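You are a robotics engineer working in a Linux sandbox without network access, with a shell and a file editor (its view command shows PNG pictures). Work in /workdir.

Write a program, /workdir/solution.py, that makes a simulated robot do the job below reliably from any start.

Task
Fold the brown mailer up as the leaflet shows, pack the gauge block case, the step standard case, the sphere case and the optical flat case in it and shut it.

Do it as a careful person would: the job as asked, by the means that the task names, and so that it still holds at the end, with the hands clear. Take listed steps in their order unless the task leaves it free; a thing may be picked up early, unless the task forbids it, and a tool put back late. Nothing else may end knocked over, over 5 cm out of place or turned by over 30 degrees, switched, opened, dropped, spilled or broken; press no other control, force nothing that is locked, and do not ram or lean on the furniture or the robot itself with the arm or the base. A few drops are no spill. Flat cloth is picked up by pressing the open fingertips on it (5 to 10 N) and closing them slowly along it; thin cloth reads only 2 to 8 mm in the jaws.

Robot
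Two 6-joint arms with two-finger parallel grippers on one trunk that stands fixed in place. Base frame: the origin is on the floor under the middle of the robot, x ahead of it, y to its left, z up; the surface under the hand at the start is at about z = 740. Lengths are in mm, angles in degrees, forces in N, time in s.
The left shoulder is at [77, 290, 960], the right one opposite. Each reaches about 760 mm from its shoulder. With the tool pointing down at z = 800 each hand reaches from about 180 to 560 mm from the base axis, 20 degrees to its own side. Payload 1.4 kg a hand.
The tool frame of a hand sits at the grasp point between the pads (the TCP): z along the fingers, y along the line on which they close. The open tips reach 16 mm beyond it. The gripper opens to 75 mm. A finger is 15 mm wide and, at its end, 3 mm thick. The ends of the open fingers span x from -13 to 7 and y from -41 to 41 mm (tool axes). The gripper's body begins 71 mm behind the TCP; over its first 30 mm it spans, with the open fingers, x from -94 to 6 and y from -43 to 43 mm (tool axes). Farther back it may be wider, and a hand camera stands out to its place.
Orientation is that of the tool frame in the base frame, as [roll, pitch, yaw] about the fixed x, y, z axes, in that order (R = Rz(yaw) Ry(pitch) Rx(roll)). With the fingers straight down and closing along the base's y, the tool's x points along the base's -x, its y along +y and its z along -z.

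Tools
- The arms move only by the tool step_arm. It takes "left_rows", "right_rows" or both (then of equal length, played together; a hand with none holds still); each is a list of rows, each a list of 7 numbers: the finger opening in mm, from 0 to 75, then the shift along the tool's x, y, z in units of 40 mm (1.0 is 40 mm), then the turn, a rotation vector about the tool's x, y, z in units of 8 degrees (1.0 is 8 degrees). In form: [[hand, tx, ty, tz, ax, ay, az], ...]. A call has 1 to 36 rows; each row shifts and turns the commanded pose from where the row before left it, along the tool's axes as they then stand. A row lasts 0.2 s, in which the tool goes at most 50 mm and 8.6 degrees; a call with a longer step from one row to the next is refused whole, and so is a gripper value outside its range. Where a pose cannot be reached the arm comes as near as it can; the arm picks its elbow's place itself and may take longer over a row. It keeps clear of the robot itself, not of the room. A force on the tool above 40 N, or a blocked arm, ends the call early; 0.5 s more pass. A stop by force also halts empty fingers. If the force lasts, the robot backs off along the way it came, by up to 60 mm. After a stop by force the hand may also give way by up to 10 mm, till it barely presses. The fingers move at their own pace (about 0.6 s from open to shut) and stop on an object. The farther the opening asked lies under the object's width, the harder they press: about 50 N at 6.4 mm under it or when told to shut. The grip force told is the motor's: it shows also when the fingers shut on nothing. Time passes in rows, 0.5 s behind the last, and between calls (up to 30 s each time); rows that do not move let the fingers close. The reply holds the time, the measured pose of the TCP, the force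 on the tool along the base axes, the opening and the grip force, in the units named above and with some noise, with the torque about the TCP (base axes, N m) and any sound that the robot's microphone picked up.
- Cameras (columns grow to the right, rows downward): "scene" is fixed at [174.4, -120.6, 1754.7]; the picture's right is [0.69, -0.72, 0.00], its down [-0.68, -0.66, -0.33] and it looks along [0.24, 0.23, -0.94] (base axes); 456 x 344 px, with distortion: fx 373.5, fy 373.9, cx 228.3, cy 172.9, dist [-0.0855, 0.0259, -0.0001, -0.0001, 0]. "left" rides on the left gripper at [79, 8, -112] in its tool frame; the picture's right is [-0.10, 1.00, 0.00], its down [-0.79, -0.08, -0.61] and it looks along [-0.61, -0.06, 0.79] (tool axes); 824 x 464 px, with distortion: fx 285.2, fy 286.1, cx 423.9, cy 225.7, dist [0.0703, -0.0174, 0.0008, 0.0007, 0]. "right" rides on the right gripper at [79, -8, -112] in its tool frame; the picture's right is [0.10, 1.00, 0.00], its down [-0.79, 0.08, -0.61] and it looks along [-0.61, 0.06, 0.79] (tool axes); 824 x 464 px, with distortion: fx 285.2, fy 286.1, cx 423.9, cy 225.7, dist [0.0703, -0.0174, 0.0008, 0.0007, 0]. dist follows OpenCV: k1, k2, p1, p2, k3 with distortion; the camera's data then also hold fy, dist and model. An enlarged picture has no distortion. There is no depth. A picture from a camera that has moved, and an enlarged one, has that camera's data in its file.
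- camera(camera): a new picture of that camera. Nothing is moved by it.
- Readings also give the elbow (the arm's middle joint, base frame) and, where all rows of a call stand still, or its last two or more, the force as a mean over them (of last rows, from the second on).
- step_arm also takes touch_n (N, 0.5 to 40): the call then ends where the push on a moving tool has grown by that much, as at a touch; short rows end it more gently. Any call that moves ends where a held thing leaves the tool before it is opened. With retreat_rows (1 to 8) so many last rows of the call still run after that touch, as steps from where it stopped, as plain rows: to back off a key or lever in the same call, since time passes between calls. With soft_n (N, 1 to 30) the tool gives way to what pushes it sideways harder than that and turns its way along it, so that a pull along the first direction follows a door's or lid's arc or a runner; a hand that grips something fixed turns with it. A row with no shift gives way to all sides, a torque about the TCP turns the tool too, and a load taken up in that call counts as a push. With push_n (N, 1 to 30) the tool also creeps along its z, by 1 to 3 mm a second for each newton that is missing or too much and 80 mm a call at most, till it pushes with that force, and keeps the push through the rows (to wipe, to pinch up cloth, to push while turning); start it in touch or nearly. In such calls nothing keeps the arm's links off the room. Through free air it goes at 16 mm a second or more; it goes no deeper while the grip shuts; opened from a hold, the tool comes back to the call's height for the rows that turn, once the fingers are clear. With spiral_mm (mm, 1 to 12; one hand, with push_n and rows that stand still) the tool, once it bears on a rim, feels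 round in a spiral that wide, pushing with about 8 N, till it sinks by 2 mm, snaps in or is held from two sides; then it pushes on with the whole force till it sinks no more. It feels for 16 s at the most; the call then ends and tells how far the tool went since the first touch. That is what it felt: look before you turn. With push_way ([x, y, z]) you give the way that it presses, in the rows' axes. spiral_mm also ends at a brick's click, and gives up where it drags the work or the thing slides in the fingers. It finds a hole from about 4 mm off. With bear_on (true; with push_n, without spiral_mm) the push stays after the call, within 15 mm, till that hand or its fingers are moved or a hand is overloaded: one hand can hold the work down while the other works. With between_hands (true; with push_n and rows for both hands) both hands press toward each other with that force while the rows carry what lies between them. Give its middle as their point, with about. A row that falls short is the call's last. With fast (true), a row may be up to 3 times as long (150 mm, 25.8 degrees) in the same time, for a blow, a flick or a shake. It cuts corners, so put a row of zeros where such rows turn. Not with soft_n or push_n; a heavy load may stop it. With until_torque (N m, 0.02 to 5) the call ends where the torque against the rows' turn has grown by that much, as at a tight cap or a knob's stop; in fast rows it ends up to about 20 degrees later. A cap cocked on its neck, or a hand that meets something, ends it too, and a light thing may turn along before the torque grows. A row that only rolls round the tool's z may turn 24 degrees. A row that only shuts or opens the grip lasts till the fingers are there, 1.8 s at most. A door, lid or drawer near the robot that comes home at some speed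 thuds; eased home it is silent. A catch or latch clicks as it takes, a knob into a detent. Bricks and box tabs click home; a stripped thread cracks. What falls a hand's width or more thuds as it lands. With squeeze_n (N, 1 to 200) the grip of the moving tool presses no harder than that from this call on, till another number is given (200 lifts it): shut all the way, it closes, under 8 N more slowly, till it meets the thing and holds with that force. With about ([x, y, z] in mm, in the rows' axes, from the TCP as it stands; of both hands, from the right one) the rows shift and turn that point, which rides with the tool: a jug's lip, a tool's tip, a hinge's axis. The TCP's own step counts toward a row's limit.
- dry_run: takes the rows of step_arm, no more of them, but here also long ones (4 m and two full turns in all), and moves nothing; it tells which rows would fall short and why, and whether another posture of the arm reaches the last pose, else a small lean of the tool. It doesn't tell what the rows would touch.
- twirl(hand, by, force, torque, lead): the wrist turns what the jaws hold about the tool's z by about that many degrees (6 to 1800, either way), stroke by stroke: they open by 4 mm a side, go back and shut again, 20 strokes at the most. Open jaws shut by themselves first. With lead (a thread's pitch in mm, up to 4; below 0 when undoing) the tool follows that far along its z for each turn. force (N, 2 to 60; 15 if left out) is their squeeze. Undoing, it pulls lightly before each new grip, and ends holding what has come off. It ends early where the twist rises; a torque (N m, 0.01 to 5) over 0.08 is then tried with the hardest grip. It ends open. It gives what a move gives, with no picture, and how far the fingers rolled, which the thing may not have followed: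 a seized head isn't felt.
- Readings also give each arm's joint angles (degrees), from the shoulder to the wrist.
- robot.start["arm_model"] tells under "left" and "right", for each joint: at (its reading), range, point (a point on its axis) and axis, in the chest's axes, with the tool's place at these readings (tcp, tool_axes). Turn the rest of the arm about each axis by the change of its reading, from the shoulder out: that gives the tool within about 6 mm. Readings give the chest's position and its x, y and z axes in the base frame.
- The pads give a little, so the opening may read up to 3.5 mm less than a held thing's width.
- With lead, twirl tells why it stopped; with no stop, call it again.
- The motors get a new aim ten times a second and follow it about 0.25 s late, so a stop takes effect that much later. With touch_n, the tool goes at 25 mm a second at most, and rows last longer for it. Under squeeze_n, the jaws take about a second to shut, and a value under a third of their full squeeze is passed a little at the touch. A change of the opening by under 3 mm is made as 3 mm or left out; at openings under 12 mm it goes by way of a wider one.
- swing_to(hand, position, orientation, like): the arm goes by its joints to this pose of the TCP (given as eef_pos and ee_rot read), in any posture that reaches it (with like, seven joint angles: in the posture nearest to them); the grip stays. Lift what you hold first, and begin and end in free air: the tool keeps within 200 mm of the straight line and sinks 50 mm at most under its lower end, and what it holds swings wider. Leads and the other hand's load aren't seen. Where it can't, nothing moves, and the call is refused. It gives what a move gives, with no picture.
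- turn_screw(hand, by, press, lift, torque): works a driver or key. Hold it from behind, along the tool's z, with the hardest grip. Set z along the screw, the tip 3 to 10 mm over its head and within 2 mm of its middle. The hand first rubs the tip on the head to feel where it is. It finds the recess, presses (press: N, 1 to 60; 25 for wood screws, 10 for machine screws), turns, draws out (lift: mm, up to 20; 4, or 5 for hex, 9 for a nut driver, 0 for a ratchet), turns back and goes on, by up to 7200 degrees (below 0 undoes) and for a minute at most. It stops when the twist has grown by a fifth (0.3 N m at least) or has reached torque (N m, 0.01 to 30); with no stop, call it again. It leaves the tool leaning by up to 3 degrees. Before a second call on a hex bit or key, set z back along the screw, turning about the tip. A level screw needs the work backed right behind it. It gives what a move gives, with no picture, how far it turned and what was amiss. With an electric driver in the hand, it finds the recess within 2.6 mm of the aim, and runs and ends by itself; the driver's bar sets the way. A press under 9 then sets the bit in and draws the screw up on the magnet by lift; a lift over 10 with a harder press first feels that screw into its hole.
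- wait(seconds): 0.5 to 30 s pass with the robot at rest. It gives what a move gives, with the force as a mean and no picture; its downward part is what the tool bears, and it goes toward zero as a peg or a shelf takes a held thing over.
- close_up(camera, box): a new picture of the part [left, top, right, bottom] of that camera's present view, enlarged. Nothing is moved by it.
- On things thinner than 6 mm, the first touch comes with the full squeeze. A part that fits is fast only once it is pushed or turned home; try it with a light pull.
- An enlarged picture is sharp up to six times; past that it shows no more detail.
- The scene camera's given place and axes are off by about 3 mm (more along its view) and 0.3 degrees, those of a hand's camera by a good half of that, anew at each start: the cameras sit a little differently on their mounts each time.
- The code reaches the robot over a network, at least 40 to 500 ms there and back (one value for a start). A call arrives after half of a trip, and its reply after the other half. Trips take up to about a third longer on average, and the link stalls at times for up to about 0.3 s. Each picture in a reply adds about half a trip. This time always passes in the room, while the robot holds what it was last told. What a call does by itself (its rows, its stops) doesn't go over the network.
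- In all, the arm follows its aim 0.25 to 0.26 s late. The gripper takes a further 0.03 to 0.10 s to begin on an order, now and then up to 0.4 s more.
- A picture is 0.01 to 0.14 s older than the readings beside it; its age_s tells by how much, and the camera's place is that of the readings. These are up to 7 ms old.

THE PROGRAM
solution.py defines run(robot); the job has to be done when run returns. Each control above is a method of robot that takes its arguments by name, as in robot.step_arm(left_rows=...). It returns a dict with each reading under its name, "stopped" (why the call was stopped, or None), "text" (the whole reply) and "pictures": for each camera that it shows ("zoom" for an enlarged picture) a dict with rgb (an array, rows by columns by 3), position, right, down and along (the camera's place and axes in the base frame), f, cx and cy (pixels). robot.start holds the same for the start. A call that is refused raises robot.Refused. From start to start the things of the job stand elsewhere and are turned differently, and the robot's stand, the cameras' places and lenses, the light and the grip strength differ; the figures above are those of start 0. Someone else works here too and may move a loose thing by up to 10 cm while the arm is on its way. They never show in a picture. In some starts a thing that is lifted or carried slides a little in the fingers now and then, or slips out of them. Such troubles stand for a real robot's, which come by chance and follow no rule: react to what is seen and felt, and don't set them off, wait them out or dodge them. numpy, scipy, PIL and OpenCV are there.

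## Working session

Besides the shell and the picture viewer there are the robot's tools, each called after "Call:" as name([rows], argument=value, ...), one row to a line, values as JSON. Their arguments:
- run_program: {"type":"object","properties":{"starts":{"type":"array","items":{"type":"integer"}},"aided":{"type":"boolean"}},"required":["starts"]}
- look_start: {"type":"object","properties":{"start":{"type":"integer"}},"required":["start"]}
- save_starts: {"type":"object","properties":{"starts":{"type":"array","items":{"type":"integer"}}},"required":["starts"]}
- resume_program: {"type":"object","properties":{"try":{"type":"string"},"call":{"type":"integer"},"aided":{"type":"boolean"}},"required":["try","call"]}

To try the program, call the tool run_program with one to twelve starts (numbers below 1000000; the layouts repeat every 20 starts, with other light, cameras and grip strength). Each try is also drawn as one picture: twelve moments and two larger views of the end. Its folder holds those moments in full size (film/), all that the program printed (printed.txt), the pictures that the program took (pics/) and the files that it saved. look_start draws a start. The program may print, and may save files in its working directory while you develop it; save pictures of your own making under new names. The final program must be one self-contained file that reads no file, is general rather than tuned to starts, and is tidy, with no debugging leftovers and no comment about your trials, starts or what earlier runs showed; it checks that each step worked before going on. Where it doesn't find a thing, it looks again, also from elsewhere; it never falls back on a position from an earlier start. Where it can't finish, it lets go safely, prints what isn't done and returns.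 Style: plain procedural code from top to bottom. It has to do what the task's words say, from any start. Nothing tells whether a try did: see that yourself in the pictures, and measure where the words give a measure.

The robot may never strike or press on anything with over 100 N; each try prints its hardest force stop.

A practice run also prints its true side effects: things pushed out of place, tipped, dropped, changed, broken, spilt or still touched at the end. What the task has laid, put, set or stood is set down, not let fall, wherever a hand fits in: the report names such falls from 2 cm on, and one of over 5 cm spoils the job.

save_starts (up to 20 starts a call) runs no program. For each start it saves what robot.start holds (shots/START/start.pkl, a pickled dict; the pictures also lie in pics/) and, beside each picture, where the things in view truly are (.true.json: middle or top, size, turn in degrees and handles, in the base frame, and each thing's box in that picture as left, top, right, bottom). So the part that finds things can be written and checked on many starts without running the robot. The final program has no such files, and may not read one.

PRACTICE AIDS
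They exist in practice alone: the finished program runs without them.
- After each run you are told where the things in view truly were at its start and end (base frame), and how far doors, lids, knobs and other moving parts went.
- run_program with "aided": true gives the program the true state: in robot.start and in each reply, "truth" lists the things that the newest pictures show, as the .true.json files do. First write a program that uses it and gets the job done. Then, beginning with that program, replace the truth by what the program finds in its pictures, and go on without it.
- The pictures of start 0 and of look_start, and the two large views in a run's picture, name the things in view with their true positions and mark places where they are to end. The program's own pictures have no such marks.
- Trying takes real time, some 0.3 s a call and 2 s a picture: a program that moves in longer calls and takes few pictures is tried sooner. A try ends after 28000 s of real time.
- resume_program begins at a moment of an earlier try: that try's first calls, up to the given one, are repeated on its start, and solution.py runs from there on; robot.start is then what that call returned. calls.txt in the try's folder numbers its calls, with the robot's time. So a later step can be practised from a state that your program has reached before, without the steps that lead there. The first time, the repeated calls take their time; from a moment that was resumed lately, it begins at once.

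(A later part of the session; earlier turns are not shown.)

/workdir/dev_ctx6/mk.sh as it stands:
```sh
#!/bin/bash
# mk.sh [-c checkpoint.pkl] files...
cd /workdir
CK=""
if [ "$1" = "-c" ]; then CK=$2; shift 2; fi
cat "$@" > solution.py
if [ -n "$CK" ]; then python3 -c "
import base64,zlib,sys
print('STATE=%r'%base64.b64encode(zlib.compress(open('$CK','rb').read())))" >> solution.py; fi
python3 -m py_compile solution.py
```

```bash
cd /workdir; cat dev/p4.py
```

```text
# ---------------------------------------------------------------- working on the mailer

TIP, HEEL = (0, 0, 16), (5, 0, 16)
# Where the mailer has to lie for the arms to start a wall and to swing it over, and for all the rest.
WALL_PLACES = {'back': [on_table(345, -22, 2)] * 2, 'front': [on_table(440, -40, -1), on_table(432, -48, 8)]}
BOX_PLACE = on_table(408, 0, 0)


def cs(degrees):
    return np.cos(np.radians(degrees)), np.sin(np.radians(degrees))


def angle_of(crease):
    return job.angles.get(crease, 0.0)


def at(hand, place, yaw=0, pitch=0, roll=0, point=TIP, force=None):
    """A stop in the mailer's frame. It is told as for the left hand, and mirrored for the right one."""
    s = SIGN[hand]
    mirror = np.array([1.0, s, 1.0])
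    T = job.M @ tool_at(place * mirror, attitude(s * yaw, pitch, s * roll), point * mirror)
    return T if force is None else (T, job.M[:3, :3] @ (force * mirror), point * mirror)


def shifted(T, by):
    return pose(T[:3, 3] + by, T[:3, :3])


def ready(hand):
    return at(hand, (-40, 200, 130), -70, 20)


def lookout(hand):
    return tool_at([job.M[0, 3] - 30, job.M[1, 3] + SIGN[hand] * 215, TABLE + 205], attitude(-15 * SIGN[hand], 5))


def lift(*hands, by=100):
    """Takes the load off the hands and raises them."""
    aims = {hand: job.arms[hand].aim for hand in hands}
    move({hand: [T, shifted(T, by * UP)] for hand, T in aims.items()})


def survey(*loose, hands=HANDS):
    """Looks at the mailer from the sides, and fits its pose and its creases. The loose ones were just worked on."""
    for hand in hands:
        job.arms[hand].grip = 0
    for attempt in range(3):
        move({hand: [shifted(lookout(hand), (40 * attempt, 0, 0))] * 2 for hand in hands}, step=40)
        for hand in hands:
            resync(hand)
        views, expected = [look(hand) for hand in hands], (job.M, job.angles)
        fit_mailer(views, loose)
        if disagreement(views) > 0.06:
            job.M, job.angles = expected
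            search_mailer(views, 120, 40)
            fit_mailer(views, loose if attempt == 0 else tuple(dict.fromkeys([*loose, *job.angles])))
        if disagreement(views) < 0.06 + 0.02 * attempt:
            return
        job.M, job.angles = expected
    raise Unfinished('the mailer was lost from sight, or is out of shape')


def hold(hand, u, v, yaw=-80, pitch=25, roll=0, force=20, brace=0):
    """Pins the card to the table with the fingertips."""
    move({hand: [at(hand, (u, v, w), yaw, pitch, roll, HEEL) for w in (100, 30, 14)]})
    settle(hand, within=2)
    move({hand: [at(hand, (u, v, 3), yaw, pitch, roll, HEEL, (0, 0, -f)) for f in (0, 2)]}, step=3)
    job.hold = at(hand, (u, v, 3), yaw, pitch, roll, HEEL, (0, -brace, -force))
    move({hand: job.hold}, step=12)


def work(hand, way, step=8, **options):
    """Moves one hand while the other holds the mailer. Card that slips in the fingers ends the call and takes the load
    off both hands: then the hold is renewed and the hand goes on."""
    for _ in range(5):
        if move({hand: way}, step, **options) or 'left the tool' not in (job.reply['stopped'] or ''):
            return
        move({OTHER[hand]: job.hold}, step=12)


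def hold_floor(hand, force, brace=0):
    job.arms[hand].grip = 0
    hold(hand, -14, 33, 0, 27, -15, force, brace)


def grip_wall(hand):
    """Holds the box by one of its side walls."""
    def spot(w, force=None):
        return at(hand, (-27, 85, w), 0, 35, 0, HEEL, force)

    job.arms[hand].grip = 36
    move({hand: [spot(130), spot(75), spot(42)]})
    set_grip(hand, 0, squeeze_n=200)
    job.hold = spot(42, (0, 0, -12))
    move({hand: job.hold}, step=12)


def let_go_wall(hand):
    move({hand: job.arms[hand].aim})
    set_grip(hand, 36)
    lift(hand)


def drag(goal):
    """Slides the mailer toward a pose on the table, with the fingertips on its flat side flaps."""
    ways = {}
    for hand in HANDS:
        seats = [(u, v, yaw, at(hand, (u, v, 3), yaw, 22, 0, HEEL)) for u in (0, 12)
                 for v, yaw in ((180, -110), (180, -90), (178, -60), (172, -30))]
        room, u, v, yaw = max((min(ease(hand, T), ease(hand, goal @ invert(job.M) @ T)) - u / 3 - 3 * (yaw < -90), u, v, yaw)
                              for u, v, yaw, T in seats)
        if room > 0 and flap_end(hand)[0] > 190:
            job.arms[hand].grip = 70
            hold(hand, u, v, yaw, 22, force=10)
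            stops = [blend(job.M, goal, s) @ invert(job.M) @ job.hold[0] for s in (0, 0.25, 0.5, 0.75, 1, 1, 1)]
            pull = 3 * unit((stops[-1] - stops[0])[:3, 3] + 1e-6) + SIGN[hand] * job.M[:3, 1] / 2
            ways[hand] = [(T, pull - 10 * UP, HEEL) for T in stops] + [(stops[-1], -10 * UP, HEEL)]
    if ways:
        move(ways, step=15)
        job.M = blend(job.M, goal, 0.9)
        lift(*ways)


def shove(goal):
    """Slides the box to a pose on the table, by its right wall."""
    grip_wall('right')
    move({'right': [blend(job.M, goal, s) @ invert(job.M) @ job.hold[0] for s in (0, 0.5, 1, 1)]}, step=15)
    job.M = goal
    let_go_wall('right')


def bring_to(goal, slack=0):
    """Slides the mailer to where the arms can work on it."""
    for attempt in range(6):
        far, turned = apart(job.M, goal)
        if far < 9 + attempt + slack and turned < 2.5 + (attempt + slack) / 4:
            return
        if 'right outer' in job.locked:
            shove(goal)
        else:
            drag(blend(job.M, goal, 1 + min(0.12, 10 / far)))
        survey()
    if apart(job.M, goal)[0] > 25 + slack:
        raise Unfinished('the mailer does not slide')


def pry(hand, u, edge, crease, angles, pitch=0, firm=5, bending=1):
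    """Pushes the outer pad against the card's edge and lifts it by friction, round a crease that runs along u."""
    def spot(v, w, force=None, roll=-10):
        return at(hand, (u, v, w), 0, pitch * (1 + min(w, 40) / 50), roll, (pitch / 5, 37.5, 16), force)

    job.arms[hand].grip = 75
    move({hand: [spot(edge + 12, 120), spot(edge + 8, 45), spot(edge + 8, 45)]})
    if not glance(hand):
        return False
    move({hand: [spot(edge + 6, 25), spot(edge + 6, 10)]})
    settle(hand)
    move({hand: [spot(edge + 6, 0), spot(edge + 6, 0, (0, 0, -4))]}, step=3)
    way = [spot(edge, 0, (0, -f, -4)) for f in (2, 4, 6, 8, 8, 8)]
    for angle in angles:
        (c, s), push = cs(angle), np.interp(angle, (15, 40), (firm, 5))
        way.append(spot(crease + (edge - crease) * c, (edge - crease) * s,
                        (0, -push * c - bending * s, bending * c - push * s), np.interp(angle, (55, 80), (-10, -25))))
    move({hand: way})
    job.robot.wait(seconds=5)
    return True


# ---------------------------------------------------------------- the front and the back wall

def on_ear(wall, angle, ear, slant, camera, press=None, off=0):
    """The stop at which the left fingers lie in the plane of a wall's left ear, slanted toward the wall's crease.
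    The camera is on the crease's side (1) or on the far side (-1)."""
    out, (c, s) = PANELS[wall][2][0], cs(slant)
    x, z = camera * np.array([-out * c, s, 0]), np.array([-out * s, -c, 0])
    radius = 35 if slant * camera > 0 else 25
    frame = job.M @ panel_frames({wall: angle, f'left {wall} ear': ear})[f'left {wall} ear']
    T = frame @ tool_at((out * (54 + radius), 110 + off, THICK / 2), np.c_[x, np.cross(z, x), z])
    return T if press is None else (T, -press * UP, carry(invert(T) @ job.M, (out * 50, 80, 0)))


def beside(T, v, w):
    return shifted(T, job.M[:3, :3] @ (0, v, w))


def grip_ear(way):
    """Slips the open fingers over an ear along a way and takes it by its faces. Tells whether it is in the jaws."""
    job.arms['left'].grip = 36
    move({'left': [blend(beside(way[0], 5, 60), ready('left'), 0.25), way[0]]})
    settle('left')
    move({'left': [*way[1:], way[-1]]}, step=10)
    set_grip('left', 0, squeeze_n=200)
    return job.reply['left_opening'] > 1.2


def let_go_ear():
    T = job.arms['left'].aim
    move({'left': T})
    set_grip('left', 30)
    move({'left': [beside(T, 40, 8), blend(beside(T, 60, 70), ready('left'), 0.25), ready('left')]})


def start_wall(wall):
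    """Pries the left ear of a flat wall up, and lifts the wall by it so far that it stays off the table."""
    out, ear = PANELS[wall][2][0], f'left {wall} ear'
    low, swung = ((0, 1), 54) if wall == 'back' else ((30, -1), 62)
    job.arms['right'].grip = 0
    hold('right', out * 77, 70)
    if angle_of(ear) < 14:
        if not pry('left', out * 77, 134, 85, (5, 10, 15, 22, 30, 40, 50, 55)):
            lift(*HANDS)
            return
        move({'left': at('left', (out * 77, 150, 60), 0, 0, -10, (0, 37.5, 16))})
    gripped = grip_ear([beside(on_ear(wall, 0, 52, *low), v, w) for v, w in ((45, 5), (38, -3), (6, -3), (0, 1))])
    lift('right')
    move({'right': ready('right')}, step=40)
    if gripped:
        move({'left': [on_ear(wall, angle, 52, *low, 5) for angle in (0, 10, 20, 30, 40, 50, swung, swung)]})
        job.robot.wait(seconds=10)
        move({'left': [on_ear(wall, angle, 42, *low, 3) for angle in (45, 35, 30)]})
        job.angles.update({wall: 28, ear: 30})
    let_go_ear()


def swing_wall(wall):
    """Takes a wall by its left ear and folds it far over, so that it springs back to upright."""
    ear, rest = f'left {wall} ear', angle_of(wall)
    bent = 35 if rest < 45 else angle_of(ear)

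    def swing(*angles):
        move({'left': [on_ear(wall, angle, np.interp(angle, (rest, 90, 150), (bent, 0, -14)), 28, 1,
                              np.interp(angle, (21, 150), (5, 8))) for angle in angles]})

    move({hand: ready(hand) for hand in HANDS}, step=40)
    if grip_ear([on_ear(wall, rest, bent, 28, 1, off=off) for off in (42, 0)]):
        swing(rest, *[angle for angle in (45, 70) if angle > rest], 90, 110, 130, 143, 143)
        job.robot.wait(seconds=10)
        swing(130, 110, 100, 92)
        job.angles.update({wall: 76, ear: 0})
    let_go_ear()


def raise_wall(wall):
    for _ in range(7):
        if angle_of(wall) > 66:
            return
        started = angle_of(wall) > 14
        bring_to(WALL_PLACES[wall][int(started)])
        (swing_wall if started else start_wall)(wall)
        survey(wall, f'left {wall} ear')
    raise Unfinished(f'the {wall} wall does not stand')


# ---------------------------------------------------------------- the ears

def behind_ear(hand, wall, ear, push=True):
    """The stop at which the fingertips bear on the outer face of an ear."""
    out = PANELS[wall][2][0]
    frame = panel_frames({wall: 82, f'left {wall} ear': ear})[f'left {wall} ear']
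    radius, height, pitch, roll = [np.interp(ear, (0, 45, 90, 160), values) for values in
                                   ((40, 38, 35, 34), (31, 26, 18, 14), (52, 49, 46, 45), (18, 22, 22, 22))]
    force = frame[:3, 2] * (0.4 + ear / 200) if push else None
    return at(hand, carry(frame, (out * (54 + height), 85 + radius, -3.5)), -90, pitch, out * roll, TIP, force)


def fold_ear(hand, wall):
    job.arms[hand].grip = 0
    first = shifted(behind_ear(hand, wall, 0, False), job.M[:3, 0] * PANELS[wall][2][0] * 23)
    side = job.M[:3, 1] * SIGN[hand]
    move({hand: [blend(shifted(first, 50 * side + 70 * UP), ready(hand), 0.25), shifted(first, 30 * side + 8 * UP), first]})
    move({hand: [behind_ear(hand, wall, ear) for ear in (0, 22, 45, 67, 90, 110, 130, 155, 155)]}, step=15)
    job.robot.wait(seconds=10)
    move({hand: [behind_ear(hand, wall, ear, ear > 120) for ear in (150, 130, 110, 90, 70)]}, step=20)
    move({hand: shifted(job.arms[hand].aim, 50 * side + 70 * UP)})
    job.angles[f'{hand} {wall} ear'] = 88


def nudge_front(hand):
    """Pushes the front wall upright from outside."""
    def spot(u, w, force=None):
        return at(hand, (u, 65, w), -60, 35, 5, TIP, force)

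    job.arms[hand].grip = 0
    move({hand: [spot(-95, 110), spot(-90, 38)]})
    move({hand: [spot(-70, 38, (0.5, 0, 0)), spot(-61, 38, (1.5, 0, 0)), spot(-61, 38, (1.5, 0, 0))]}, step=10)
    move({hand: [spot(-90, 38), spot(-95, 110)]})


def nudge_back(hand):
    """Pulls the back wall upright by the lid's far end."""
    def spot(u, v, w=183):
        return at(hand, (u, v, w), -90, 55)

    lean = 54 + 185 / np.tan(np.radians(angle_of('back')))
    job.arms[hand].grip = 75
    move({hand: [spot(lean - 20, 170, 200), spot(lean, 110), spot(lean, 50)]})
    move({hand: [spot(-15, 50), spot(-15, 50)]}, step=20)
    move({hand: [spot(62, 50), spot(62, 110), spot(30, 170, 200)]})


def ears_out(hand):
    """The walls whose ear on a hand's side is plainly not folded in."""
    return [wall for wall in ('front', 'back') if angle_of(f'{hand} {wall} ear') + 2 * job.doubt.get(f'{hand} {wall} ear', 0) < 68]


def fold_ears():
    for hand in HANDS:
        for _ in range(3):
            walls = ears_out(hand)
            if walls:
                bring_to(BOX_PLACE)
                hold_floor(OTHER[hand], 14)
                move({hand: ready(hand)}, step=40)
                for wall in walls:
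                    fold_ear(hand, wall)
                lift(OTHER[hand])
                survey('front', 'back', *[f'{hand} {wall} ear' for wall in walls])
        if ears_out(hand):
            raise Unfinished(f'an ear on the {hand} does not stay in')


def square_walls(hand):
    """Sets the front and the back wall upright where they lean, so that the ears lie low enough for the side flaps."""
    for _ in range(3):
        leaning = [nudge for wall, nudge in (('back', nudge_back), ('front', nudge_front)) if angle_of(wall) < 79.5]
        if not leaning:
            return
        hold_floor(OTHER[hand], 14)
        for nudge_wall in leaning:
            move({hand: ready(hand)}, step=40)
            nudge_wall(hand)
        lift(OTHER[hand])
        survey('front', 'back')


# ---------------------------------------------------------------- the side walls

LOCKED_SIDE = {'front ear': 90, 'back ear': 90, 'outer': 90, 'top': 82, 'inner': 98}


def by_side(hand, v, w, roll, inward=0, down=0, finger=1, u=-18):
    """The stop at which the outer fingertip (1), the inner one (-1) or the point between them works on a side flap."""
    return at(hand, (u, v, w), 0, 26, roll, (4, finger * job.arms[hand].grip / 2, 16), (0, -inward, -down))


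def round_side(hand, angle, radius, roll, along=0, finger=0):
    c, s = cs(angle)
    return by_side(hand, 88.2 + radius * c, 1.5 + radius * s, roll, along * s, -along * c, finger, -22)


def side_creases(hand):
    return [f'{hand} {crease}' for crease in ('outer', 'top', 'inner')]


def pinches(hand):
    return 1.2 < job.reply[hand + '_opening'] < 6


def flap_end(hand):
    """How far out and how high the end of a side flap lies."""
    _, v, w = carry(panel_frames(job.angles)[hand + ' inner'], (0, SIGN[hand] * 208, 0))
    return abs(v), w


def catch_side(hand):
    """Pries a side flap up if it lies flat, slips a finger under it and pinches its end. Tells whether it is caught."""
    arm, flat = job.arms[hand], flap_end(hand)[1] < 14
    if flat:
        if not pry(hand, -8, 208, 150, (5, 10, 15, 22, 30, 40, 50, 60, 70, 80, 80), 15, 7.5, 2):
            return False
        move({hand: [by_side(hand, *s, u=-12) for s in ((170, 76, -25), (215, 58, -30), (230, 25, -40))]}, step=20)
    arm.grip = 50
    move({hand: [by_side(hand, 228, w, -58, u=-22) for w in ((8,) if flat else (120, 8))]})
    settle(hand)
    move({hand: by_side(hand, 185, 7, -58, u=-22)}, step=8)
    move({hand: [round_side(hand, angle, 98, roll, 0, 1) for angle, roll in ((12, -56), (26, -52))]}, step=12)
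    arm.grip = 0
    work(hand, [round_side(hand, 30, 96, -52)] * 5, 12, squeeze_n=200)
    return pinches(hand)


def crease_outer(hand):
    """Creases the outer wall by the pinched end of its flap."""
    work(hand, [round_side(hand, angle, 96, angle - 90, 2.5) for angle in (42, 60, 75, 85, 85)], 12)
    job.robot.wait(seconds=5)
    work(hand, [round_side(hand, angle, 96, angle - 87, along) for angle, along in ((65, 1.5), (50, 0), (50, 0))], 12)
    set_grip(hand, 75)
    job.angles[hand + ' outer'] = 48


def crease_top(hand):
    """Takes the flap by its root and creases the wall's top. Tells whether the flap stayed in the fingers."""
    arm, outer = job.arms[hand], angle_of(hand + ' outer')
    move({hand: round_side(hand, outer, 55, outer - 84)}, step=12)
    settle(hand)
    arm.grip = 0
    work(hand, [round_side(hand, outer, 55, outer - 84)] * 5, squeeze_n=200)
    if not pinches(hand):
        return False
    work(hand, [round_side(hand, 52, 55, -15, 1), round_side(hand, 50, 56, 0)], squeeze_n=25)
    work(hand, [round_side(hand, *s) for s in ((40, 57, 3, -1), (20, 58, 8, -3))])
    work(hand, [by_side(hand, *s, 0, 7, 0, -22) for s in ((146, 5, 12), (146.5, 4, 22), (146.5, 4, 22))], squeeze_n=200)
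    job.robot.wait(seconds=10)
    creased, arm.grip = pinches(hand), 25
    work(hand, [by_side(hand, *s, finger=0) for s in ((145.5, 6, 15), (140, 40, 5), (135, 115, 0))], 15)
    job.angles.update(zip(side_creases(hand), (20, 55, 5)))
    return creased


def crease_side(hand):
    """Creases a side flap so that it will roll into a square wall. Tells whether that worked."""
    outer = angle_of(hand + ' outer')
    if outer > 32:
        job.arms[hand].grip = 75
        move({hand: [shifted(round_side(hand, outer, 140, outer - 84), w * UP) for w in (40, 0)]})
    elif catch_side(hand):
        crease_outer(hand)
    else:
        return False
    return crease_top(hand)


def roll_side(hand):
    """Stands the outer wall up and rolls the flap over the ears into the box. Tells whether the fingers got down."""
    arm = job.arms[hand]
    arm.grip = 55
    move({hand: [by_side(hand, *s, -1) for s in ((175, 110, -30, 0, 0), (160, 76, -40, 0, 0), (120, 76, -40, 1, 0),
                                                 (90, 78, -40, 1.5, 0.5))]}, step=15)
    for v, w, roll, arm.grip, inward, down in ((116, 40, -40, 50, 2, 0.5), (100, 46, -40, 42, 2.5, 1), (89.7, 46, -40, 35, 2.5, 1),
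                                               (89.7, 37, -36, 31, 2.5, 3), (89.7, 28, -20, 28, 2.5, 5), (89.7, 16, 0, 25, 2.5, 5)):
        work(hand, by_side(hand, v, w, roll, inward, down))
    return apart(where(hand), arm.aim)[0] < 14


def lock_side(hand):
    """Pinches a rolled wall flat and presses its tabs into their slots, till they click."""
    def pinch(down, squeeze):
        work(hand, [by_side(hand, 84.8, 15, 0, 0, down, 0)] * 5, squeeze_n=squeeze)

    for squeeze, down in ((10, 20), (12, 24), (14, 28)):
        job.arms[hand].grip = 0
        pinch(0, 200)
        if not 6 < job.reply[hand + '_opening'] < 14:
            return
        for step in ((-7, 200), (0, 200), (0, squeeze), (down, squeeze), (0, squeeze)):
            pinch(*step)
        if job.heard.count('click') >= 2:
            return


def fold_side(hand):
    creases, job.heard, creased = side_creases(hand), '', False
    for attempt in range(7):
        bring_to(BOX_PLACE, 12 if attempt or job.locked else 0)
        square_walls(hand)
        hold_floor(OTHER[hand], 20, 3.5)
        creased = creased or crease_side(hand)
        if creased and roll_side(hand):
            lock_side(hand)
            job.angles.update(zip(creases, (90, 82, 98)))
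        set_grip(hand, max(job.arms[hand].grip, 30), squeeze_n=200)
        lift(hand)
        lift(OTHER[hand])
        if 'click' in job.heard:
            job.angles.update(front=88, back=88)
            survey('back', creases[0])
            if angle_of(creases[0]) > 80:
                job.locked.update({f'{hand} {name}': angle for name, angle in LOCKED_SIDE.items()})
                return
        else:
            survey(*creases, 'front', 'back')
    raise Unfinished(f'the {hand} side wall did not lock')
```

```bash
cd /workdir; cat dev/p2.py
```

```text
# ---------------------------------------------------------------- the mailer's shape

THICK = 3.0
CARGO = np.array([(u, v, w) for u in (-45, 50) for v in (-65, 65) for w in (3, 27)])     # where the cases come to lie


def both_sides(half):
    return half + [(u, -v) for u, v in half[::-1]]


def make_panels():
    """For each panel: its parent, a point of its crease, the way out from the crease and its outline in the blank."""
    panels = {
        'floor': (None, (0, 0), (1, 0), both_sides([(-54, 88.2), (54, 88.2)])),
        'front': ('floor', (-54, 0), (-1, 0),
                  both_sides([(-100.3, 0.1), (-102.3, 6.3), (-106, 9.8), (-111.1, 11.2), (-111.1, 85), (-54, 85)])),
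        'back': ('floor', (54, 0), (1, 0), both_sides([(54, 85), (112.2, 85)])),
        'lid': ('back', (112, 0), (1, 0), both_sides([(112.2, 77.3), (216.7, 77.3)])),
        'tuck': ('lid', (216.5, 0), (1, 0),
                 both_sides([(216.7, 72), (246, 72), (254.4, 70.3), (261.7, 65.4), (266.3, 58.4), (268.1, 50)]))}
    ear = [(57.3, 85), (57.3, 129.9), (61.3, 134), (93.4, 134), (107.5, 109.5), (109.2, 85)]
    paired = {
        'front ear': ('front', 85, [(-u, v) for u, v in ear]),
        'back ear': ('back', 85, ear),
        'outer': ('floor', 88.2, [(-53.8, 88.2), (-55.1, 95), (-55, 146.3), (55, 146.3), (55.1, 95), (53.8, 88.2)]),
        'top': ('outer', 146.3, [(-51, 146.3), (-50.5, 153), (50.5, 153), (51, 146.3)]),
        'inner': ('top', 153, [(-50.5, 153), (-47.7, 208), (-39, 208), (-36.6, 210.6), (-19.8, 210.6), (-17.3, 208),
                               (17.3, 208), (19.8, 210.6), (36.6, 210.6), (39, 208), (47.7, 208), (50.5, 153)]),
        'wing': ('lid', 77, [(115.1, 77.3), (115.9, 84.5), (119.5, 92.7), (125.3, 100.5), (134.4, 109.2),
                             (147.5, 118.6), (159, 125.3), (192.5, 125.3), (209.9, 77.3)])}
    for side, s in SIGN.items():
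        for name, (parent, v, outline) in paired.items():
            panels[side + ' ' + name] = (parent if parent in panels else side + ' ' + parent, (0, s * v), (0, s),
                                         [(a, s * b) for a, b in outline])
    return panels


def make_rim():
    """Points along the rim of every panel: their places, the rim's direction there and the panel's number."""
    places, ways, owners = [], [], []
    for k, name in enumerate(NAMES):
        corners = np.array(PANELS[name][3], float)
        for a, b in zip(corners, np.roll(corners, -1, 0)):
            count = int(np.linalg.norm(b - a) / 5)
            for s in (np.arange(count) + 0.5) / max(count, 1):
                places.append([*(a + (b - a) * s), 0])
                ways.append([*unit(b - a), 0])
                owners.append(k)
    return np.array(places), np.array(ways), np.array(owners)


def make_outline(name):
    corners = np.array(PANELS[name][3], float)
    return np.vstack([np.linspace(a, b, max(1, int(np.linalg.norm(b - a) / 15)), endpoint=False)
                      for a, b in zip(corners, np.roll(corners, -1, 0))])


PANELS = make_panels()
NAMES = list(PANELS)
RIM, RIM_WAY, RIM_OWNER = make_rim()
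OUTLINES = [make_outline(name) for name in NAMES]
OUTLINE = np.vstack([np.c_[outline, np.full(len(outline), THICK / 2)] for outline in OUTLINES])
OUTLINE_OWNER = np.repeat(np.arange(len(NAMES)), [len(outline) for outline in OUTLINES])


def panel_frames(angles):
    """Where each panel's flat coordinates go, in the mailer's frame, at these crease angles."""
    frames = {'floor': np.eye(4)}
    for name in NAMES[1:]:
        parent, crease, out, _ = PANELS[name]
        R, c = turn((out[1], -out[0], 0), angles.get(name, 0.0)), np.array([*crease, THICK / 2])
        frames[name] = frames[parent] @ pose(c - R @ c, R)
    return frames


# ---------------------------------------------------------------- pictures

def camera_pose(picture):
    U, _, V = np.linalg.svd(np.array([picture['right'], picture['down'], picture['along']], float).T)
    return pose(picture['position'], U @ V)


def to_pixels(picture, X):
    """Pixels of points given in the camera's frame."""
    depth = np.maximum(X[..., 2], 1e-3)
    x, y = X[..., 0] / depth, X[..., 1] / depth
    if 'dist' in picture:
        k1, k2, p1, p2, _ = picture['dist']
        r2 = np.minimum(x * x + y * y, 3.5)
        g = 1 + k1 * r2 + k2 * r2 * r2
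        x, y = x * g + 2 * p1 * x * y + p2 * (r2 + 2 * x * x), y * g + p1 * (r2 + 2 * y * y) + 2 * p2 * x * y
    return np.clip(np.stack([picture['f'] * x + picture['cx'], picture.get('fy', picture['f']) * y + picture['cy']], -1),
                   -5000, 5000)


def sample(image, pixels):
    return cv2.remap(image, pixels[..., 0].astype(np.float32), pixels[..., 1].astype(np.float32), cv2.INTER_LINEAR,
                     borderMode=cv2.BORDER_REPLICATE)


def fill_hull(image, pixels, value=1):
    cv2.fillConvexPoly(image, cv2.convexHull(np.round(pixels * 8).astype(np.int32)), value, shift=3)


def hand_shape(opening):
    """The corners of the two fingers and of the gripper's body, in the tool's frame."""
    finger = ((-6, 16, 3), (-22, -8, 8), (-52, -35, 18), (-90, -62, 27))
    fingers = [[(x, s * (opening / 2 + y), z) for far, z, thick in finger for x in (far, 6) for y in (0, thick)] for s in (1, -1)]
    return fingers + [[(x, y, z) for x in (-94, 10) for y in (-54, 54) for z in (-60, -100)]]


def make_view(camera, picture, C, hidden):
    """A picture with its camera's pose and its colours, taken against those of the table top."""
    image = cv2.GaussianBlur(picture['rgb'].astype(np.float32), (0, 0), 0.8) + 2
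    logs = np.log(image)
    warm, green, light = logs[..., 0] - logs[..., 2], logs[..., 1] - (logs[..., 0] + logs[..., 2]) / 2, image.mean(2)
    if camera not in job.tints:
        bright = light > 0.6 * np.percentile(light, 85)
        table = bright & (warm < np.percentile(warm[bright], 8) + 0.1)
        job.tints[camera] = [np.median(colour[table]) for colour in (warm, green, light)]
    warm, green, light = warm - job.tints[camera][0], green - job.tints[camera][1], light / job.tints[camera][2] * ~hidden
    card = (warm > 0.47) & (np.abs(green) < 0.14) & (light > 0.15)
    bare = (warm < 0.4) & (light > 0.5)
    evidence = cv2.resize(card.astype(np.float32) - bare, None, fx=0.25, fy=0.25, interpolation=cv2.INTER_AREA)
    return SimpleNamespace(picture=picture, C=C, warm=warm, green=green, light=light, card=card, bare=bare, evidence=evidence)


def look(camera):
    picture = job.robot.camera(camera=camera)['pictures'][camera]
    hidden = np.zeros(picture['rgb'].shape[:2], np.uint8)
    if camera == 'scene':
        return make_view(camera, picture, camera_pose(picture), hidden > 0)
    mount = invert(read_pose(job.reply, camera)) @ camera_pose(picture) @ job.arms[camera].seat
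    for part in hand_shape(job.reply[camera + '_opening']):
        fill_hull(hidden, to_pixels(picture, carry(invert(mount), part)))
    view = make_view(camera, picture, where(camera) @ mount, cv2.dilate(hidden, np.ones((9, 9), np.uint8)) > 0)
    view.mount = mount
    return view


def climb(score, start, steps, halvings):
    """Searches from start for the highest score, in ever smaller steps along each axis."""
    x, best = np.array(start, float), score(np.array(start, float))
    for scale in 0.5 ** np.arange(halvings + 1):
        for _ in range(8):
            before = best
            for step in np.vstack([np.diag(steps), -np.diag(steps)]) * scale:
                value = score(x + step)
                if value > best:
                    x, best = x + step, value
            if best == before:
                break
    return x, best


# ---------------------------------------------------------------- finding the mailer

def silhouette(picture, frames):
    """The rim points on the mailer's outline, for panel frames in the camera's frame: their flat places, panels,
    pixels and outward normals."""
    rows, columns = picture['rgb'].shape[:2]
    mask = np.zeros((rows, columns), np.uint8)
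    for T, outline in zip(frames, OUTLINES):
        for w in (0, THICK / 2, THICK):
            X = carry(T, np.c_[outline, np.full(len(outline), w)])
            if (X[:, 2] > 10).sum() > 2:
                cv2.fillPoly(mask, [np.round(to_pixels(picture, X[X[:, 2] > 10]) * 8).astype(np.int32)], 1, shift=3)
    middle = RIM + [0, 0, THICK / 2]
    X = placed(frames, middle, RIM_OWNER)
    pixels = to_pixels(picture, X)
    along = to_pixels(picture, placed(frames, middle + RIM_WAY, RIM_OWNER)) - pixels
    size = np.linalg.norm(along, axis=1)
    normals = np.c_[along[:, 1], -along[:, 0]] / np.maximum(size, 1e-6)[:, None]
    ok = ((X[:, 2] > 30) & (np.hypot(X[:, 0], X[:, 1]) < 1.7 * X[:, 2]) & (pixels > 5).all(1)
          & (pixels < [columns - 6, rows - 6]).all(1) & (size > 0.25 * picture['f'] / np.maximum(X[:, 2], 1)))
    rise = ((to_pixels(picture, placed(frames, RIM + [0, 0, THICK], RIM_OWNER)) - pixels) * normals).sum(1)
    ahead, behind = [sample(mask, (pixels + s * (np.abs(rise) + 2.5)[:, None] * normals)[None])[0] for s in (1, -1)]
    ok &= ahead != behind
    outward = np.where(ahead < behind, 1, -1)
    places = np.c_[RIM[:, :2], np.where(rise * outward > 0, THICK, 0)]
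    return (places[ok], RIM_OWNER[ok], to_pixels(picture, placed(frames, places, RIM_OWNER))[ok],
            (normals * outward[:, None])[ok])


def placed(frames, places, owners):
    return np.einsum('nij,nj->ni', frames[owners, :3, :3], places) + frames[owners, :3, 3]


def find_edges(view, pixels, normals, reach):
    """How far along each normal the card gives way to a lit background, and whether it does."""
    s = np.arange(-reach - 3, reach + 3.01, 0.5)
    line = pixels[:, None] + s[None, :, None] * normals[:, None]
    warm, light, green = sample(view.warm, line), sample(view.light, line), sample(view.green, line)
    inside, outside, slope, s = warm[:, :-12], warm[:, 12:], warm[:, 4:-8] - warm[:, 8:-4], s[6:-6]
    ok = (inside > 0.4) & (outside < 0.4) & (inside - outside > 0.25) & (light[:, 12:] > 0.45) & (green[:, :-12] > -0.14)
    k = np.clip(np.argmax(np.where(ok, slope * (1 - 0.4 * np.abs(s) / reach), -1), 1), 1, len(s) - 2)
    i = np.arange(len(pixels))
    a, b, c = slope[i, k - 1], slope[i, k], slope[i, k + 1]
    return s[k] + 0.5 * np.clip(0.5 * (a - c) / np.minimum(a - 2 * b + c, -1e-4), -1, 1), ok[i, k] & (b > 0.13)


def frames_of(M, angles):
    return M @ np.array(list(panel_frames(angles).values()))


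def align(views, frames_at, start, spread, reaches):
    """Lays the outline on the card's edges. frames_at gives the panels' frames in each camera for a set of numbers,
    which are expected within spread of zero. Gives the numbers, how sure each is and the edges' misses."""
    x, doubt, misses = np.array(start, float), np.array(spread, float), np.zeros(0)
    for reach in reaches:
        edges = []
        for view, frames in zip(views, frames_at(x)):
            places, owners, pixels, normals = silhouette(view.picture, frames)
            off, ok = find_edges(view, pixels, normals, reach) if len(pixels) else (np.zeros(0), np.zeros(0, bool))
            edges.append((places[ok], owners[ok], normals[ok], ((pixels * normals).sum(1) + off)[ok]))

        def misses_at(x):
            return np.concatenate([(to_pixels(view.picture, placed(frames, places, owners)) * normals).sum(1) - goal
                                   for view, frames, (places, owners, normals, goal) in zip(views, frames_at(x), edges)])

        misses = misses_at(x)
        J = np.array([misses_at(x + d) - misses for d in np.eye(len(x)) * 0.01]).T / 0.01
        for _ in range(4):
            weight = 1 / (1 + (misses * 4 / reach) ** 2) / (0.4 + reach / 8) ** 2
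            covariance = np.linalg.inv(J.T @ (J * weight[:, None]) + np.diag(np.power(spread, -2.0)))
            step = -covariance @ (J.T @ (weight * misses) + x / np.square(spread))
            x, misses, doubt = x + step, misses + J @ step, np.sqrt(np.diag(covariance))
    return x, doubt, misses


def covered(view, frames):
    """The part of a view's evidence that the mailer covers."""
    pixels = to_pixels(view.picture, placed(invert(view.C) @ frames, OUTLINE, OUTLINE_OWNER))
    mask = np.zeros(view.evidence.shape, np.uint8)
    for outline in np.split(np.round((pixels - 1.5) * 2).astype(np.int32), np.cumsum([len(o) for o in OUTLINES[:-1]])):
        cv2.fillPoly(mask, [outline], 1, shift=3)
    return mask


def agreement(views, M, angles):
    frames = frames_of(M, angles)
    return sum(view.evidence[covered(view, frames) > 0].sum() for view in views)


def disagreement(views):
    """The share of the mailer, as it is believed to be, that the views contradict."""
    frames, wrong, seen = frames_of(job.M, job.angles), 0, 1
    for view in views:
        mask, spot = covered(view, frames), np.ones((3, 3), np.uint8)
        core, around = cv2.erode(mask, spot), cv2.dilate(mask, spot, iterations=6) > cv2.dilate(mask, spot)
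        if 'left outer' in job.locked:
            fill_hull(core, (to_pixels(view.picture, carry(invert(view.C) @ job.M, CARGO)) - 1.5) / 4, 0)
        inside = view.evidence[core > 0]
        wrong += (inside < -0.5).sum() + (view.evidence[around] > 0.9).sum()
        seen += (inside > 0.5).sum()
    return wrong / seen if seen > 100 else 1.0


def moved(M, x):
    return M @ pose([x[0], x[1], 0], turn(UP, x[2]))


def search_mailer(views, reach, turns):
    """Tries places all round the one where the mailer was expected, and takes the best."""
    def score(x):
        return agreement(views, moved(job.M, x), job.angles)

    steps = np.arange(-reach, reach + 1, 40)
    tries = sorted(((u, v, yaw) for u in steps for v in steps for yaw in range(-turns, turns + 1, 20)), key=score)
    job.M = moved(job.M, max((climb(score, x, (16, 16, 8), 3) for x in tries[-4:]), key=lambda found: found[1])[0])


def fit_mailer(views, loose):
    """Fits the mailer's pose and creases to the views. The loose creases may be far from their expected angles."""
    loose = [name for name in loose if name not in job.locked]
    names = [name for name in dict.fromkeys([*loose, *job.angles]) if name not in job.locked]
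    expected = np.array([job.angles.get(name, 0.0) for name in names])
    spread = np.r_[30, 30, 15, [30 if name in loose else 4 for name in names], np.full(2 * len(views), 0.12)]
    count = 3 + len(names)

    def state(x):
        return moved(job.M, x), {**job.locked, **dict(zip(names, expected + x[3:]))}

    def score(x):
        return agreement(views, *state(x)) - 2 * np.square(x / spread[:len(x)]).sum()

    def frames_at(x):
        frames = frames_of(*state(x[:count]))
        return [invert(nudge(view.C, np.r_[0, 0, 0, tilt, 0])) @ frames for view, tilt in zip(views, x[count:].reshape(-1, 2))]

    x = np.zeros(count)
    for _ in range(2):
        x[:3] = climb(lambda shift: score(np.r_[shift, x[3:]]), x[:3], (8, 8, 4), 2)[0]
        for k in range(3, 3 + len(loose)):
            x[k] = max(np.arange(-10, 146, 5) - expected[k - 3], key=lambda a: score(np.r_[x[:k], a, x[k + 1:]]))
    x, doubt, _ = align(views, frames_at, np.r_[x, np.zeros(2 * len(views))], spread, (10, 6, 4, 3))
    job.M, job.angles = state(x[:count])
    job.doubt = dict(zip(names, doubt[3:]))


def glance(hand):
    """Corrects the mailer's pose by a picture from where the hand is. Tells whether it lies where it was thought to."""
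    view = look(hand)
    x = align([view], lambda x: [invert(view.C) @ frames_of(moved(job.M, x), job.angles)], np.zeros(3), (2, 2, 0.4), (10, 6, 4))[0]
    job.M = moved(job.M, x)
    return disagreement([view]) < 0.1


# ---------------------------------------------------------------- calibration

def place_camera(view):
    """The camera's pose as the outline of the flat blank shows it, or None."""
    frames = frames_of(job.M, {})
    _, _, pixels, normals = silhouette(view.picture, invert(view.C) @ frames)
    if len(pixels) < 60:
        return None
    steps = np.arange(-48, 49, 3.0)
    shifts = np.stack(np.meshgrid(steps, steps), -1).reshape(-1, 1, 2)
    card, bare = [cv2.GaussianBlur(mask.astype(np.float32), (0, 0), 3) for mask in (view.card, view.bare)]
    score = (sample(card, pixels - 6 * normals + shifts) * sample(bare, pixels + 6 * normals + shifts)).sum(1)
    dx, dy = np.degrees(shifts[np.argmax(score), 0] / view.picture['f']) * 0.85
    x, _, misses = align([view], lambda x: [invert(nudge(view.C, x)) @ frames], (0, 0, 0, dy, -dx, 0),
                         (20, 20, 20, 5, 5, 5), (16, 12, 8, 6, 4, 3))
    good = np.abs(misses) < 1
    return nudge(view.C, x) if good.sum() > 70 and good.mean() > 0.75 else None


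def camera_shift(views):
    """How the camera sits off its told place, from where the tip of the shut fingers shows in these views."""
    tip = carry(invert(views[0].mount), (6, 0, 16))
    expected = to_pixels(views[0].picture, tip)
    grid = np.stack(np.meshgrid(np.arange(-120, 121), np.arange(-100, 161)), -1) / 8 + expected
    grey = np.percentile([sample(view.picture['rgb'].mean(2).astype(np.float32), grid) for view in views], 70, axis=0)
    dark = grey < (np.median(grey[:20]) + np.percentile(grey[-40:], 10)) / 2
    top = np.argmax(dark.sum(1) > 24)
    off = np.array([grid[top + 24:top + 80][dark[top + 24:top + 80]][:, 0].mean(), grid[top, 0, 1]]) - expected
    return pose(np.r_[-off * tip[2] / views[0].picture['f'], 0]) if np.abs(off).max() < 9 else np.eye(4)


def parked(hand):
    return pose([300, SIGN[hand] * 300, 985], attitude())


def fit_errors(arm):
    """Fits the arm's errors to the poses that its camera saw. Gives each view's miss in mm."""
    torques = [weight_torques(arm, q) for q, _ in arm.views]

    def misses(x):
        errors = USUAL_ERRORS + x * ERROR_SPREAD
        offs = [invert(true_pose(arm, q, errors, t)) @ T for (q, T), t in zip(arm.views, torques)]
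        return np.concatenate([np.r_[D[:3, 3] / 0.7, cv2.Rodrigues(D[:3, :3])[0].ravel() * 400] for D in offs] + [x * 0.5])

    found = least_squares(misses, (arm.errors - USUAL_ERRORS) / ERROR_SPREAD, loss='soft_l1', f_scale=2.0, max_nfev=30,
                          diff_step=1e-3)
    arm.errors = USUAL_ERRORS + found.x * ERROR_SPREAD
    arm.aim = true_pose(arm, arm.q)
    return np.linalg.norm(found.fun[:-len(found.x)].reshape(-1, 6)[:, :3], axis=1) * 0.7


def calibrate(hand):
    """Looks at the flat blank from the postures that the job uses, and learns where the hand truly is."""
    arm, s = job.arms[hand], SIGN[hand]
    arm.views, arm.grip, views = [], 0, []
    stops = [(-20, 110, 170, 0, 10, 0), (-60, 170, 90, 10, 0, -20), (0, 170, 80, -60, 10, 0), (10, 150, 120, -85, 40, 10),
             (70, 120, 100, -100, 25, 0), (130, 60, 130, -70, 10, 15), (40, 0, 90, -30, 0, 20), (-30, -40, 110, -10, 25, -15),
             (-80, 10, 80, 20, 20, 0), (-60, 60, 70, -80, 30, -15), (0, 90, 70, -90, 0, 15), (20, 220, 195, -15, 5, 0)]
    for u, v, w, yaw, pitch, roll in stops:
        T = pose(job.M[:3, 3]) @ tool_at([u, s * v, w], attitude(s * yaw, pitch, s * roll))
        if ease(hand, T) < 3:
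            continue
        move({hand: [T, T]}, step=40)
        views.append(look(hand))
        C = place_camera(views[-1])
        if C is not None:
            arm.views.append((joints_now(hand), C @ invert(views[-1].mount)))
            if len(arm.views) == 1:
                fit_errors(arm)
    move({hand: parked(hand)}, step=40)
    if len(arm.views) < 5:
        return False
    shift, mount = camera_shift(views), views[0].mount
    arm.seat = arm.seat @ shift
    arm.views = [(q, T @ mount @ invert(mount @ shift)) for q, T in arm.views]
    return np.sort(fit_errors(arm))[-2] < 2.5


def find_blank(known=False):
    """Finds the flat blank and calibrates both arms on it. It has to lie still from the first picture to the last."""
    for _ in range(4):
        move({hand: [parked(hand)] * 2 for hand in HANDS}, step=40)
        if not known:
            job.M = on_table(400, 0, 0)
            views = [look(camera) for camera in (*HANDS, 'scene')]
            search_mailer(views, 200, 60)
            fit_mailer(views[2:], ())
        if all(calibrate(hand) for hand in HANDS):
            before = job.M
            move({'left': [parked('left')] * 2})
            fit_mailer([look('left')], ())
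            if apart(before, job.M)[0] < 6 and apart(before, job.M)[1] < 1.5:
                job.M = before
                return
        known = False
    raise Unfinished('the flat mailer was not found')
```

```bash
cd /workdir; cat dev/dbg.py; cat dev/replay.py; cat dev/mk.sh; cat dev/all.py; ls runs | tail -30
```

```text
# ================= development helpers
import pickle, base64, time, zlib, sys, traceback
np.set_printoptions(precision=1, suppress=True, linewidth=200)
SHORT={'front wall':'front','back wall':'back','outer wall':'outer','inner wall':'inner','wall top':'top','lid wing':'wing','tuck flap':'tuck','lid flap':'tuck'}
RAW=[]; CMDS=[]; LOGF=[]; LOG=[]; AIMS=[]
def log(*a):
    if not LOGF: LOGF.append(open('log.txt','w'))
    print(*a,file=LOGF[0]); LOGF[0].flush()
def truth():
    out={}
    for t in job.reply.get('truth',[]):
        n=t['name'].replace('brown mailer ','')
        for a,b in SHORT.items(): n=n.replace(a,b)
        out[n]=t
    return out
def abbr(k): return k if ' ' not in k else k[0].upper()+''.join(w[:2] if i<len(k.split())-2 else w[:3] for i,w in enumerate(k.split()[1:]))
SEEN={}
def changes():
    out=[]
    for k,v in sorted(truth().items()):
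        if 'now' in v: val=np.array([v['now']]); txt='%s=%.0f'%(abbr(k),v['now'])
        elif 'centre' in v and (k=='brown mailer' or k.endswith('case')):
            val=np.r_[v['centre'],v['yaw'],v.get('tilt',0)]; txt='%s(%d,%d,%d,%d%s)'%('M' if k[0]=='b' else k[:2],*v['centre'][:2],v['centre'][2]-740,(v['yaw']+270)%360-180,' t%d'%v['tilt'] if v.get('tilt') else '')
        else: continue
        if np.abs(val-SEEN.get(k,0*val)).max()>1.4: SEEN[k]=val; out.append(txt)
    return ' '.join(out)
def save():
    pickle.dump((job.robot.count,{k:v for k,v in vars(job).items() if k not in ('robot','reply')}),open('ck_%d.pkl'%job.robot.count,'wb'))
def caller():
    f=sys._getframe(2)
    while f.f_code.co_name in ('go','swing','pinch','<lambda>','work','split','steer'): f=f.f_back
    return f.f_code.co_name
def fmt(v): return '('+','.join('%.0f'%x for x in v)+')'
def status(hand):
    arm=job.arms[hand]; pt=arm.load[3:] if arm.load[3:].any() else TIP; M=getattr(job,'M',np.eye(4))
    T=invert(M)@where(hand); A=invert(M)@arm.aim
    return '%s%s e%s F%s o%.1f'%(hand[0],fmt(carry(T,pt)),fmt(carry(T,pt)-carry(A,pt)),fmt(-M[:3,:3].T@job.reply[hand+'_force']),job.reply[hand+'_opening'])
_move=move
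def move(ways,*a,**k):
    r=_move(ways,*a,**k); c=caller()
    if c not in ('settle','calibrate'): log('#%d'%job.robot.count,c,*[status(h) for h in ways],changes())
    return r
_play=play
def play(commands,**k):
    r=_play(commands,**k); CMDS.append((job.robot.count,{h:(a.command,a.adrift) for h,a in job.arms.items()})); return r
_set_grip=set_grip
def set_grip(hand,*a,**k):
    r=_set_grip(hand,*a,**k); log('#%d'%job.robot.count,caller(),'grip',hand[0],job.reply[hand+'_opening'],changes()); return r
_command_for=command_for
def command_for(arm,T,load):
    AIMS.append((job.robot.count,getattr(job,'tag',''),arm is job.arms['left'],T,arm.grip)); return _command_for(arm,T,load)
_look=look
def look(camera):
    v=_look(camera)
    LOG.append(dict(count=job.robot.count,camera=camera,position=list(v.picture['position']),C=v.C,truth=truth(),tag=caller(),M=getattr(job,'M',None),angles=dict(job.angles),opening=job.reply.get(camera+'_opening'),tints=dict(job.tints),cases=dict(job.cases)))
    return v
def xyz(M): return '(%.1f,%.1f,%.1f)'%(M[0,3],M[1,3],vector_of(M[:3,:3])[2])
_fit_mailer=fit_mailer
def fit_mailer(views,loose):
    t0=time.time(); _fit_mailer(views,loose); t=truth(); m=t.get('brown mailer')
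    log('#%d'%job.robot.count,'FIT',xyz(job.M),'true'+fmt((*m['centre'][:2],m['yaw']+90)) if m else '','dis %.3f'%disagreement(views),
        *['%s=%.0f~%.0f%s'%(abbr(k),a,job.doubt[k],'[%.0f]'%t[k]['now'] if k in t else '') for k,a in job.angles.items() if k in job.doubt],'%.1fs'%(time.time()-t0))
_survey=survey
def survey(*a,**k):
    _survey(*a,**k); save()
_glance=glance
def glance(hand):
    M=job.M; r=_glance(hand); log('#%d'%job.robot.count,'GLANCE',xyz(invert(M)@job.M),r); return r
_fit_errors=fit_errors
def fit_errors(arm):
    r=_fit_errors(arm)
    if len(r)>1: log('CALIB',r,'e',arm.errors[:18],'seat',arm.seat[:2,3])
    return r
_fit_case=fit_case
def fit_case(view,name,*a):
    T,q=_fit_case(view,name,*a); t=truth().get(name)
    if caller()!='spot_case': log('#%d'%job.robot.count,'CASE',name[:6],caller(),T[:3,3],'%.0f tilt %.0f q %.2f'%(vector_of(T[:3,:3])[2],np.degrees(np.arccos(min(1,T[2,2]))),q),t and (t['centre'],t['yaw']+90,t['tilt']))
    return T,q
class Counting:
    def __init__(s,robot,count=0): s.robot=robot; s.start=robot.start; s.Refused=robot.Refused; s.count=count
    def __getattr__(s,name):
        f=getattr(s.robot,name)
        def g(**k):
            s.count+=1; r=f(**k)
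            if name=='step_arm': RAW.append((s.count,{k:v for k,v in r.items() if k.startswith(('left_','right_'))},r.get('stopped')))
            if r.get('heard'): log('HEARD',s.count,r['heard'])
            if 'truth' in r and hasattr(job,'reply'): job.reply['truth']=r['truth']
            if r.get('stopped') and 'as was asked' not in r['stopped']: print(' STOPPED',s.count,r['stopped'][:110]); log('STOPPED',s.count,r['stopped'][:200])
            for key in r if not r.get('stopped') else ():
                if not ('joints allow' in key or 'times; it has' in key or 'mean force' in key or key in ('taken','stops so far','heard','t','stopped','text','pictures','truth','chest position','chest axes') or key.split('_')[-1] in ('pos','rot','force','torque','opening','joint angles','elbow')): log('NOTE',s.count,key,':',str(r[key])[:200])
            return r
        return g
def restore(robot):
    count,state=pickle.loads(zlib.decompress(base64.b64decode(min(globals()['STATES'].items(),key=lambda kv:abs(kv[0]-robot.start['t']))[1])))
    vars(job).update(state)
    if not isinstance(state.get('locked'),dict): job.locked={h+' '+n:a for h in HANDS for n,a in LOCKED_SIDE.items() if job.angles.get(h+' outer',0)>80}; job.angles.update(job.locked)
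    job.robot=Counting(robot,count); job.reply=robot.start
def steps(first=0,last=99):
    done=[]
    try:
        for k,(name,step) in list(enumerate(STEPS))[first:last+1]:
            job.tag=name; log('=====',k,name,'call',job.robot.count); done.append('%d@%d'%(k,job.robot.count)); step(); save()
        print('DONE',*done)
    except Unfinished as e: print('FAILED',job.robot.count,e,*done)
    except Exception: print('CRASH',job.robot.count,traceback.format_exc()[-700:],*done)
    pickle.dump(LOG,open('views.pkl','wb')); pickle.dump(AIMS,open('aims.pkl','wb')); pickle.dump((RAW,CMDS),open('raw.pkl','wb'))
# replay.py RUN first last "angles dict" : clearances of the planned poses
import sys; sys.path.insert(0,'/workdir/dev')
from off import *
import re
G=load(*['p%d'%i for i in range(1,8)],'geo'); globals().update(G)
def replay(run,first,last,ang,every=2,pic=None):
    d=sorted(glob.glob('/workdir/runs/%s*'%run))[0]
    cks=sorted(int(re.findall(r'ck_(\d+)',f)[0]) for f in glob.glob(d+'/ck_*.pkl'))
    vars(job).update(pickle.load(open(d+'/ck_%d.pkl'%max(c for c in cks if c<first),'rb'))[1])
    A=[a for a in pickle.load(open(d+'/aims.pkl','rb')) if first-1<=a[0]<last]
    ang={**job.angles,**ang}; ims=[]
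    for k,(c,tag,left,T,grip) in enumerate(A[::every]):
        h='left' if left else 'right'
        r=examine({h:T},ang,{h:grip},tag='%d %s'%(c+1,carry(invert(job.M)@T,TIP).round()))
        if pic and k in pic: ims.append(draw(r,ang))
    if ims: cv2.imwrite('/workdir/pics/t.png',np.vstack(ims))
if __name__=='__main__':
    replay(sys.argv[1],int(sys.argv[2]),int(sys.argv[3]),eval(sys.argv[4]),int(sys.argv[5]) if len(sys.argv)>5 else 2,eval(sys.argv[6]) if len(sys.argv)>6 else None)
#!/bin/bash
# mk.sh [-c RUN:CALL,RUN:CALL] files...
cd /workdir
CK=""
if [ "$1" = "-c" ]; then CK=$2; shift 2; fi
cat "$@" > solution.py
if [ -n "$CK" ]; then python3 -c "
import base64,zlib,sys
S={}
for item in '$CK'.split(','):
    run,call=item.split(':')
    t=[float(l.split()[1]) for l in open('runs/%s/calls.txt'%run) if l.split()[0]==call][0]
    S[t]=base64.b64encode(zlib.compress(open('runs/%s/ck_%s.pkl'%(run,call),'rb').read()))
print('STATES=%r'%S)" >> solution.py; fi
python3 -m py_compile solution.py
def run(robot):
    begin(Counting(robot)); steps()
063_start1
063_start12
063_start14
063_start19
063_start3
063_start7
064_start1
064_start14
064_start19
064_start7
065_start0
066_start0
066_start14
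066_start18
066_start3
066_start7
066_start9
067_start0
067_start1
067_start14
067_start18
067_start3
067_start5
067_start7
067_start9
068_start7
069_start7
070_start7
071_start7
072_start7
```

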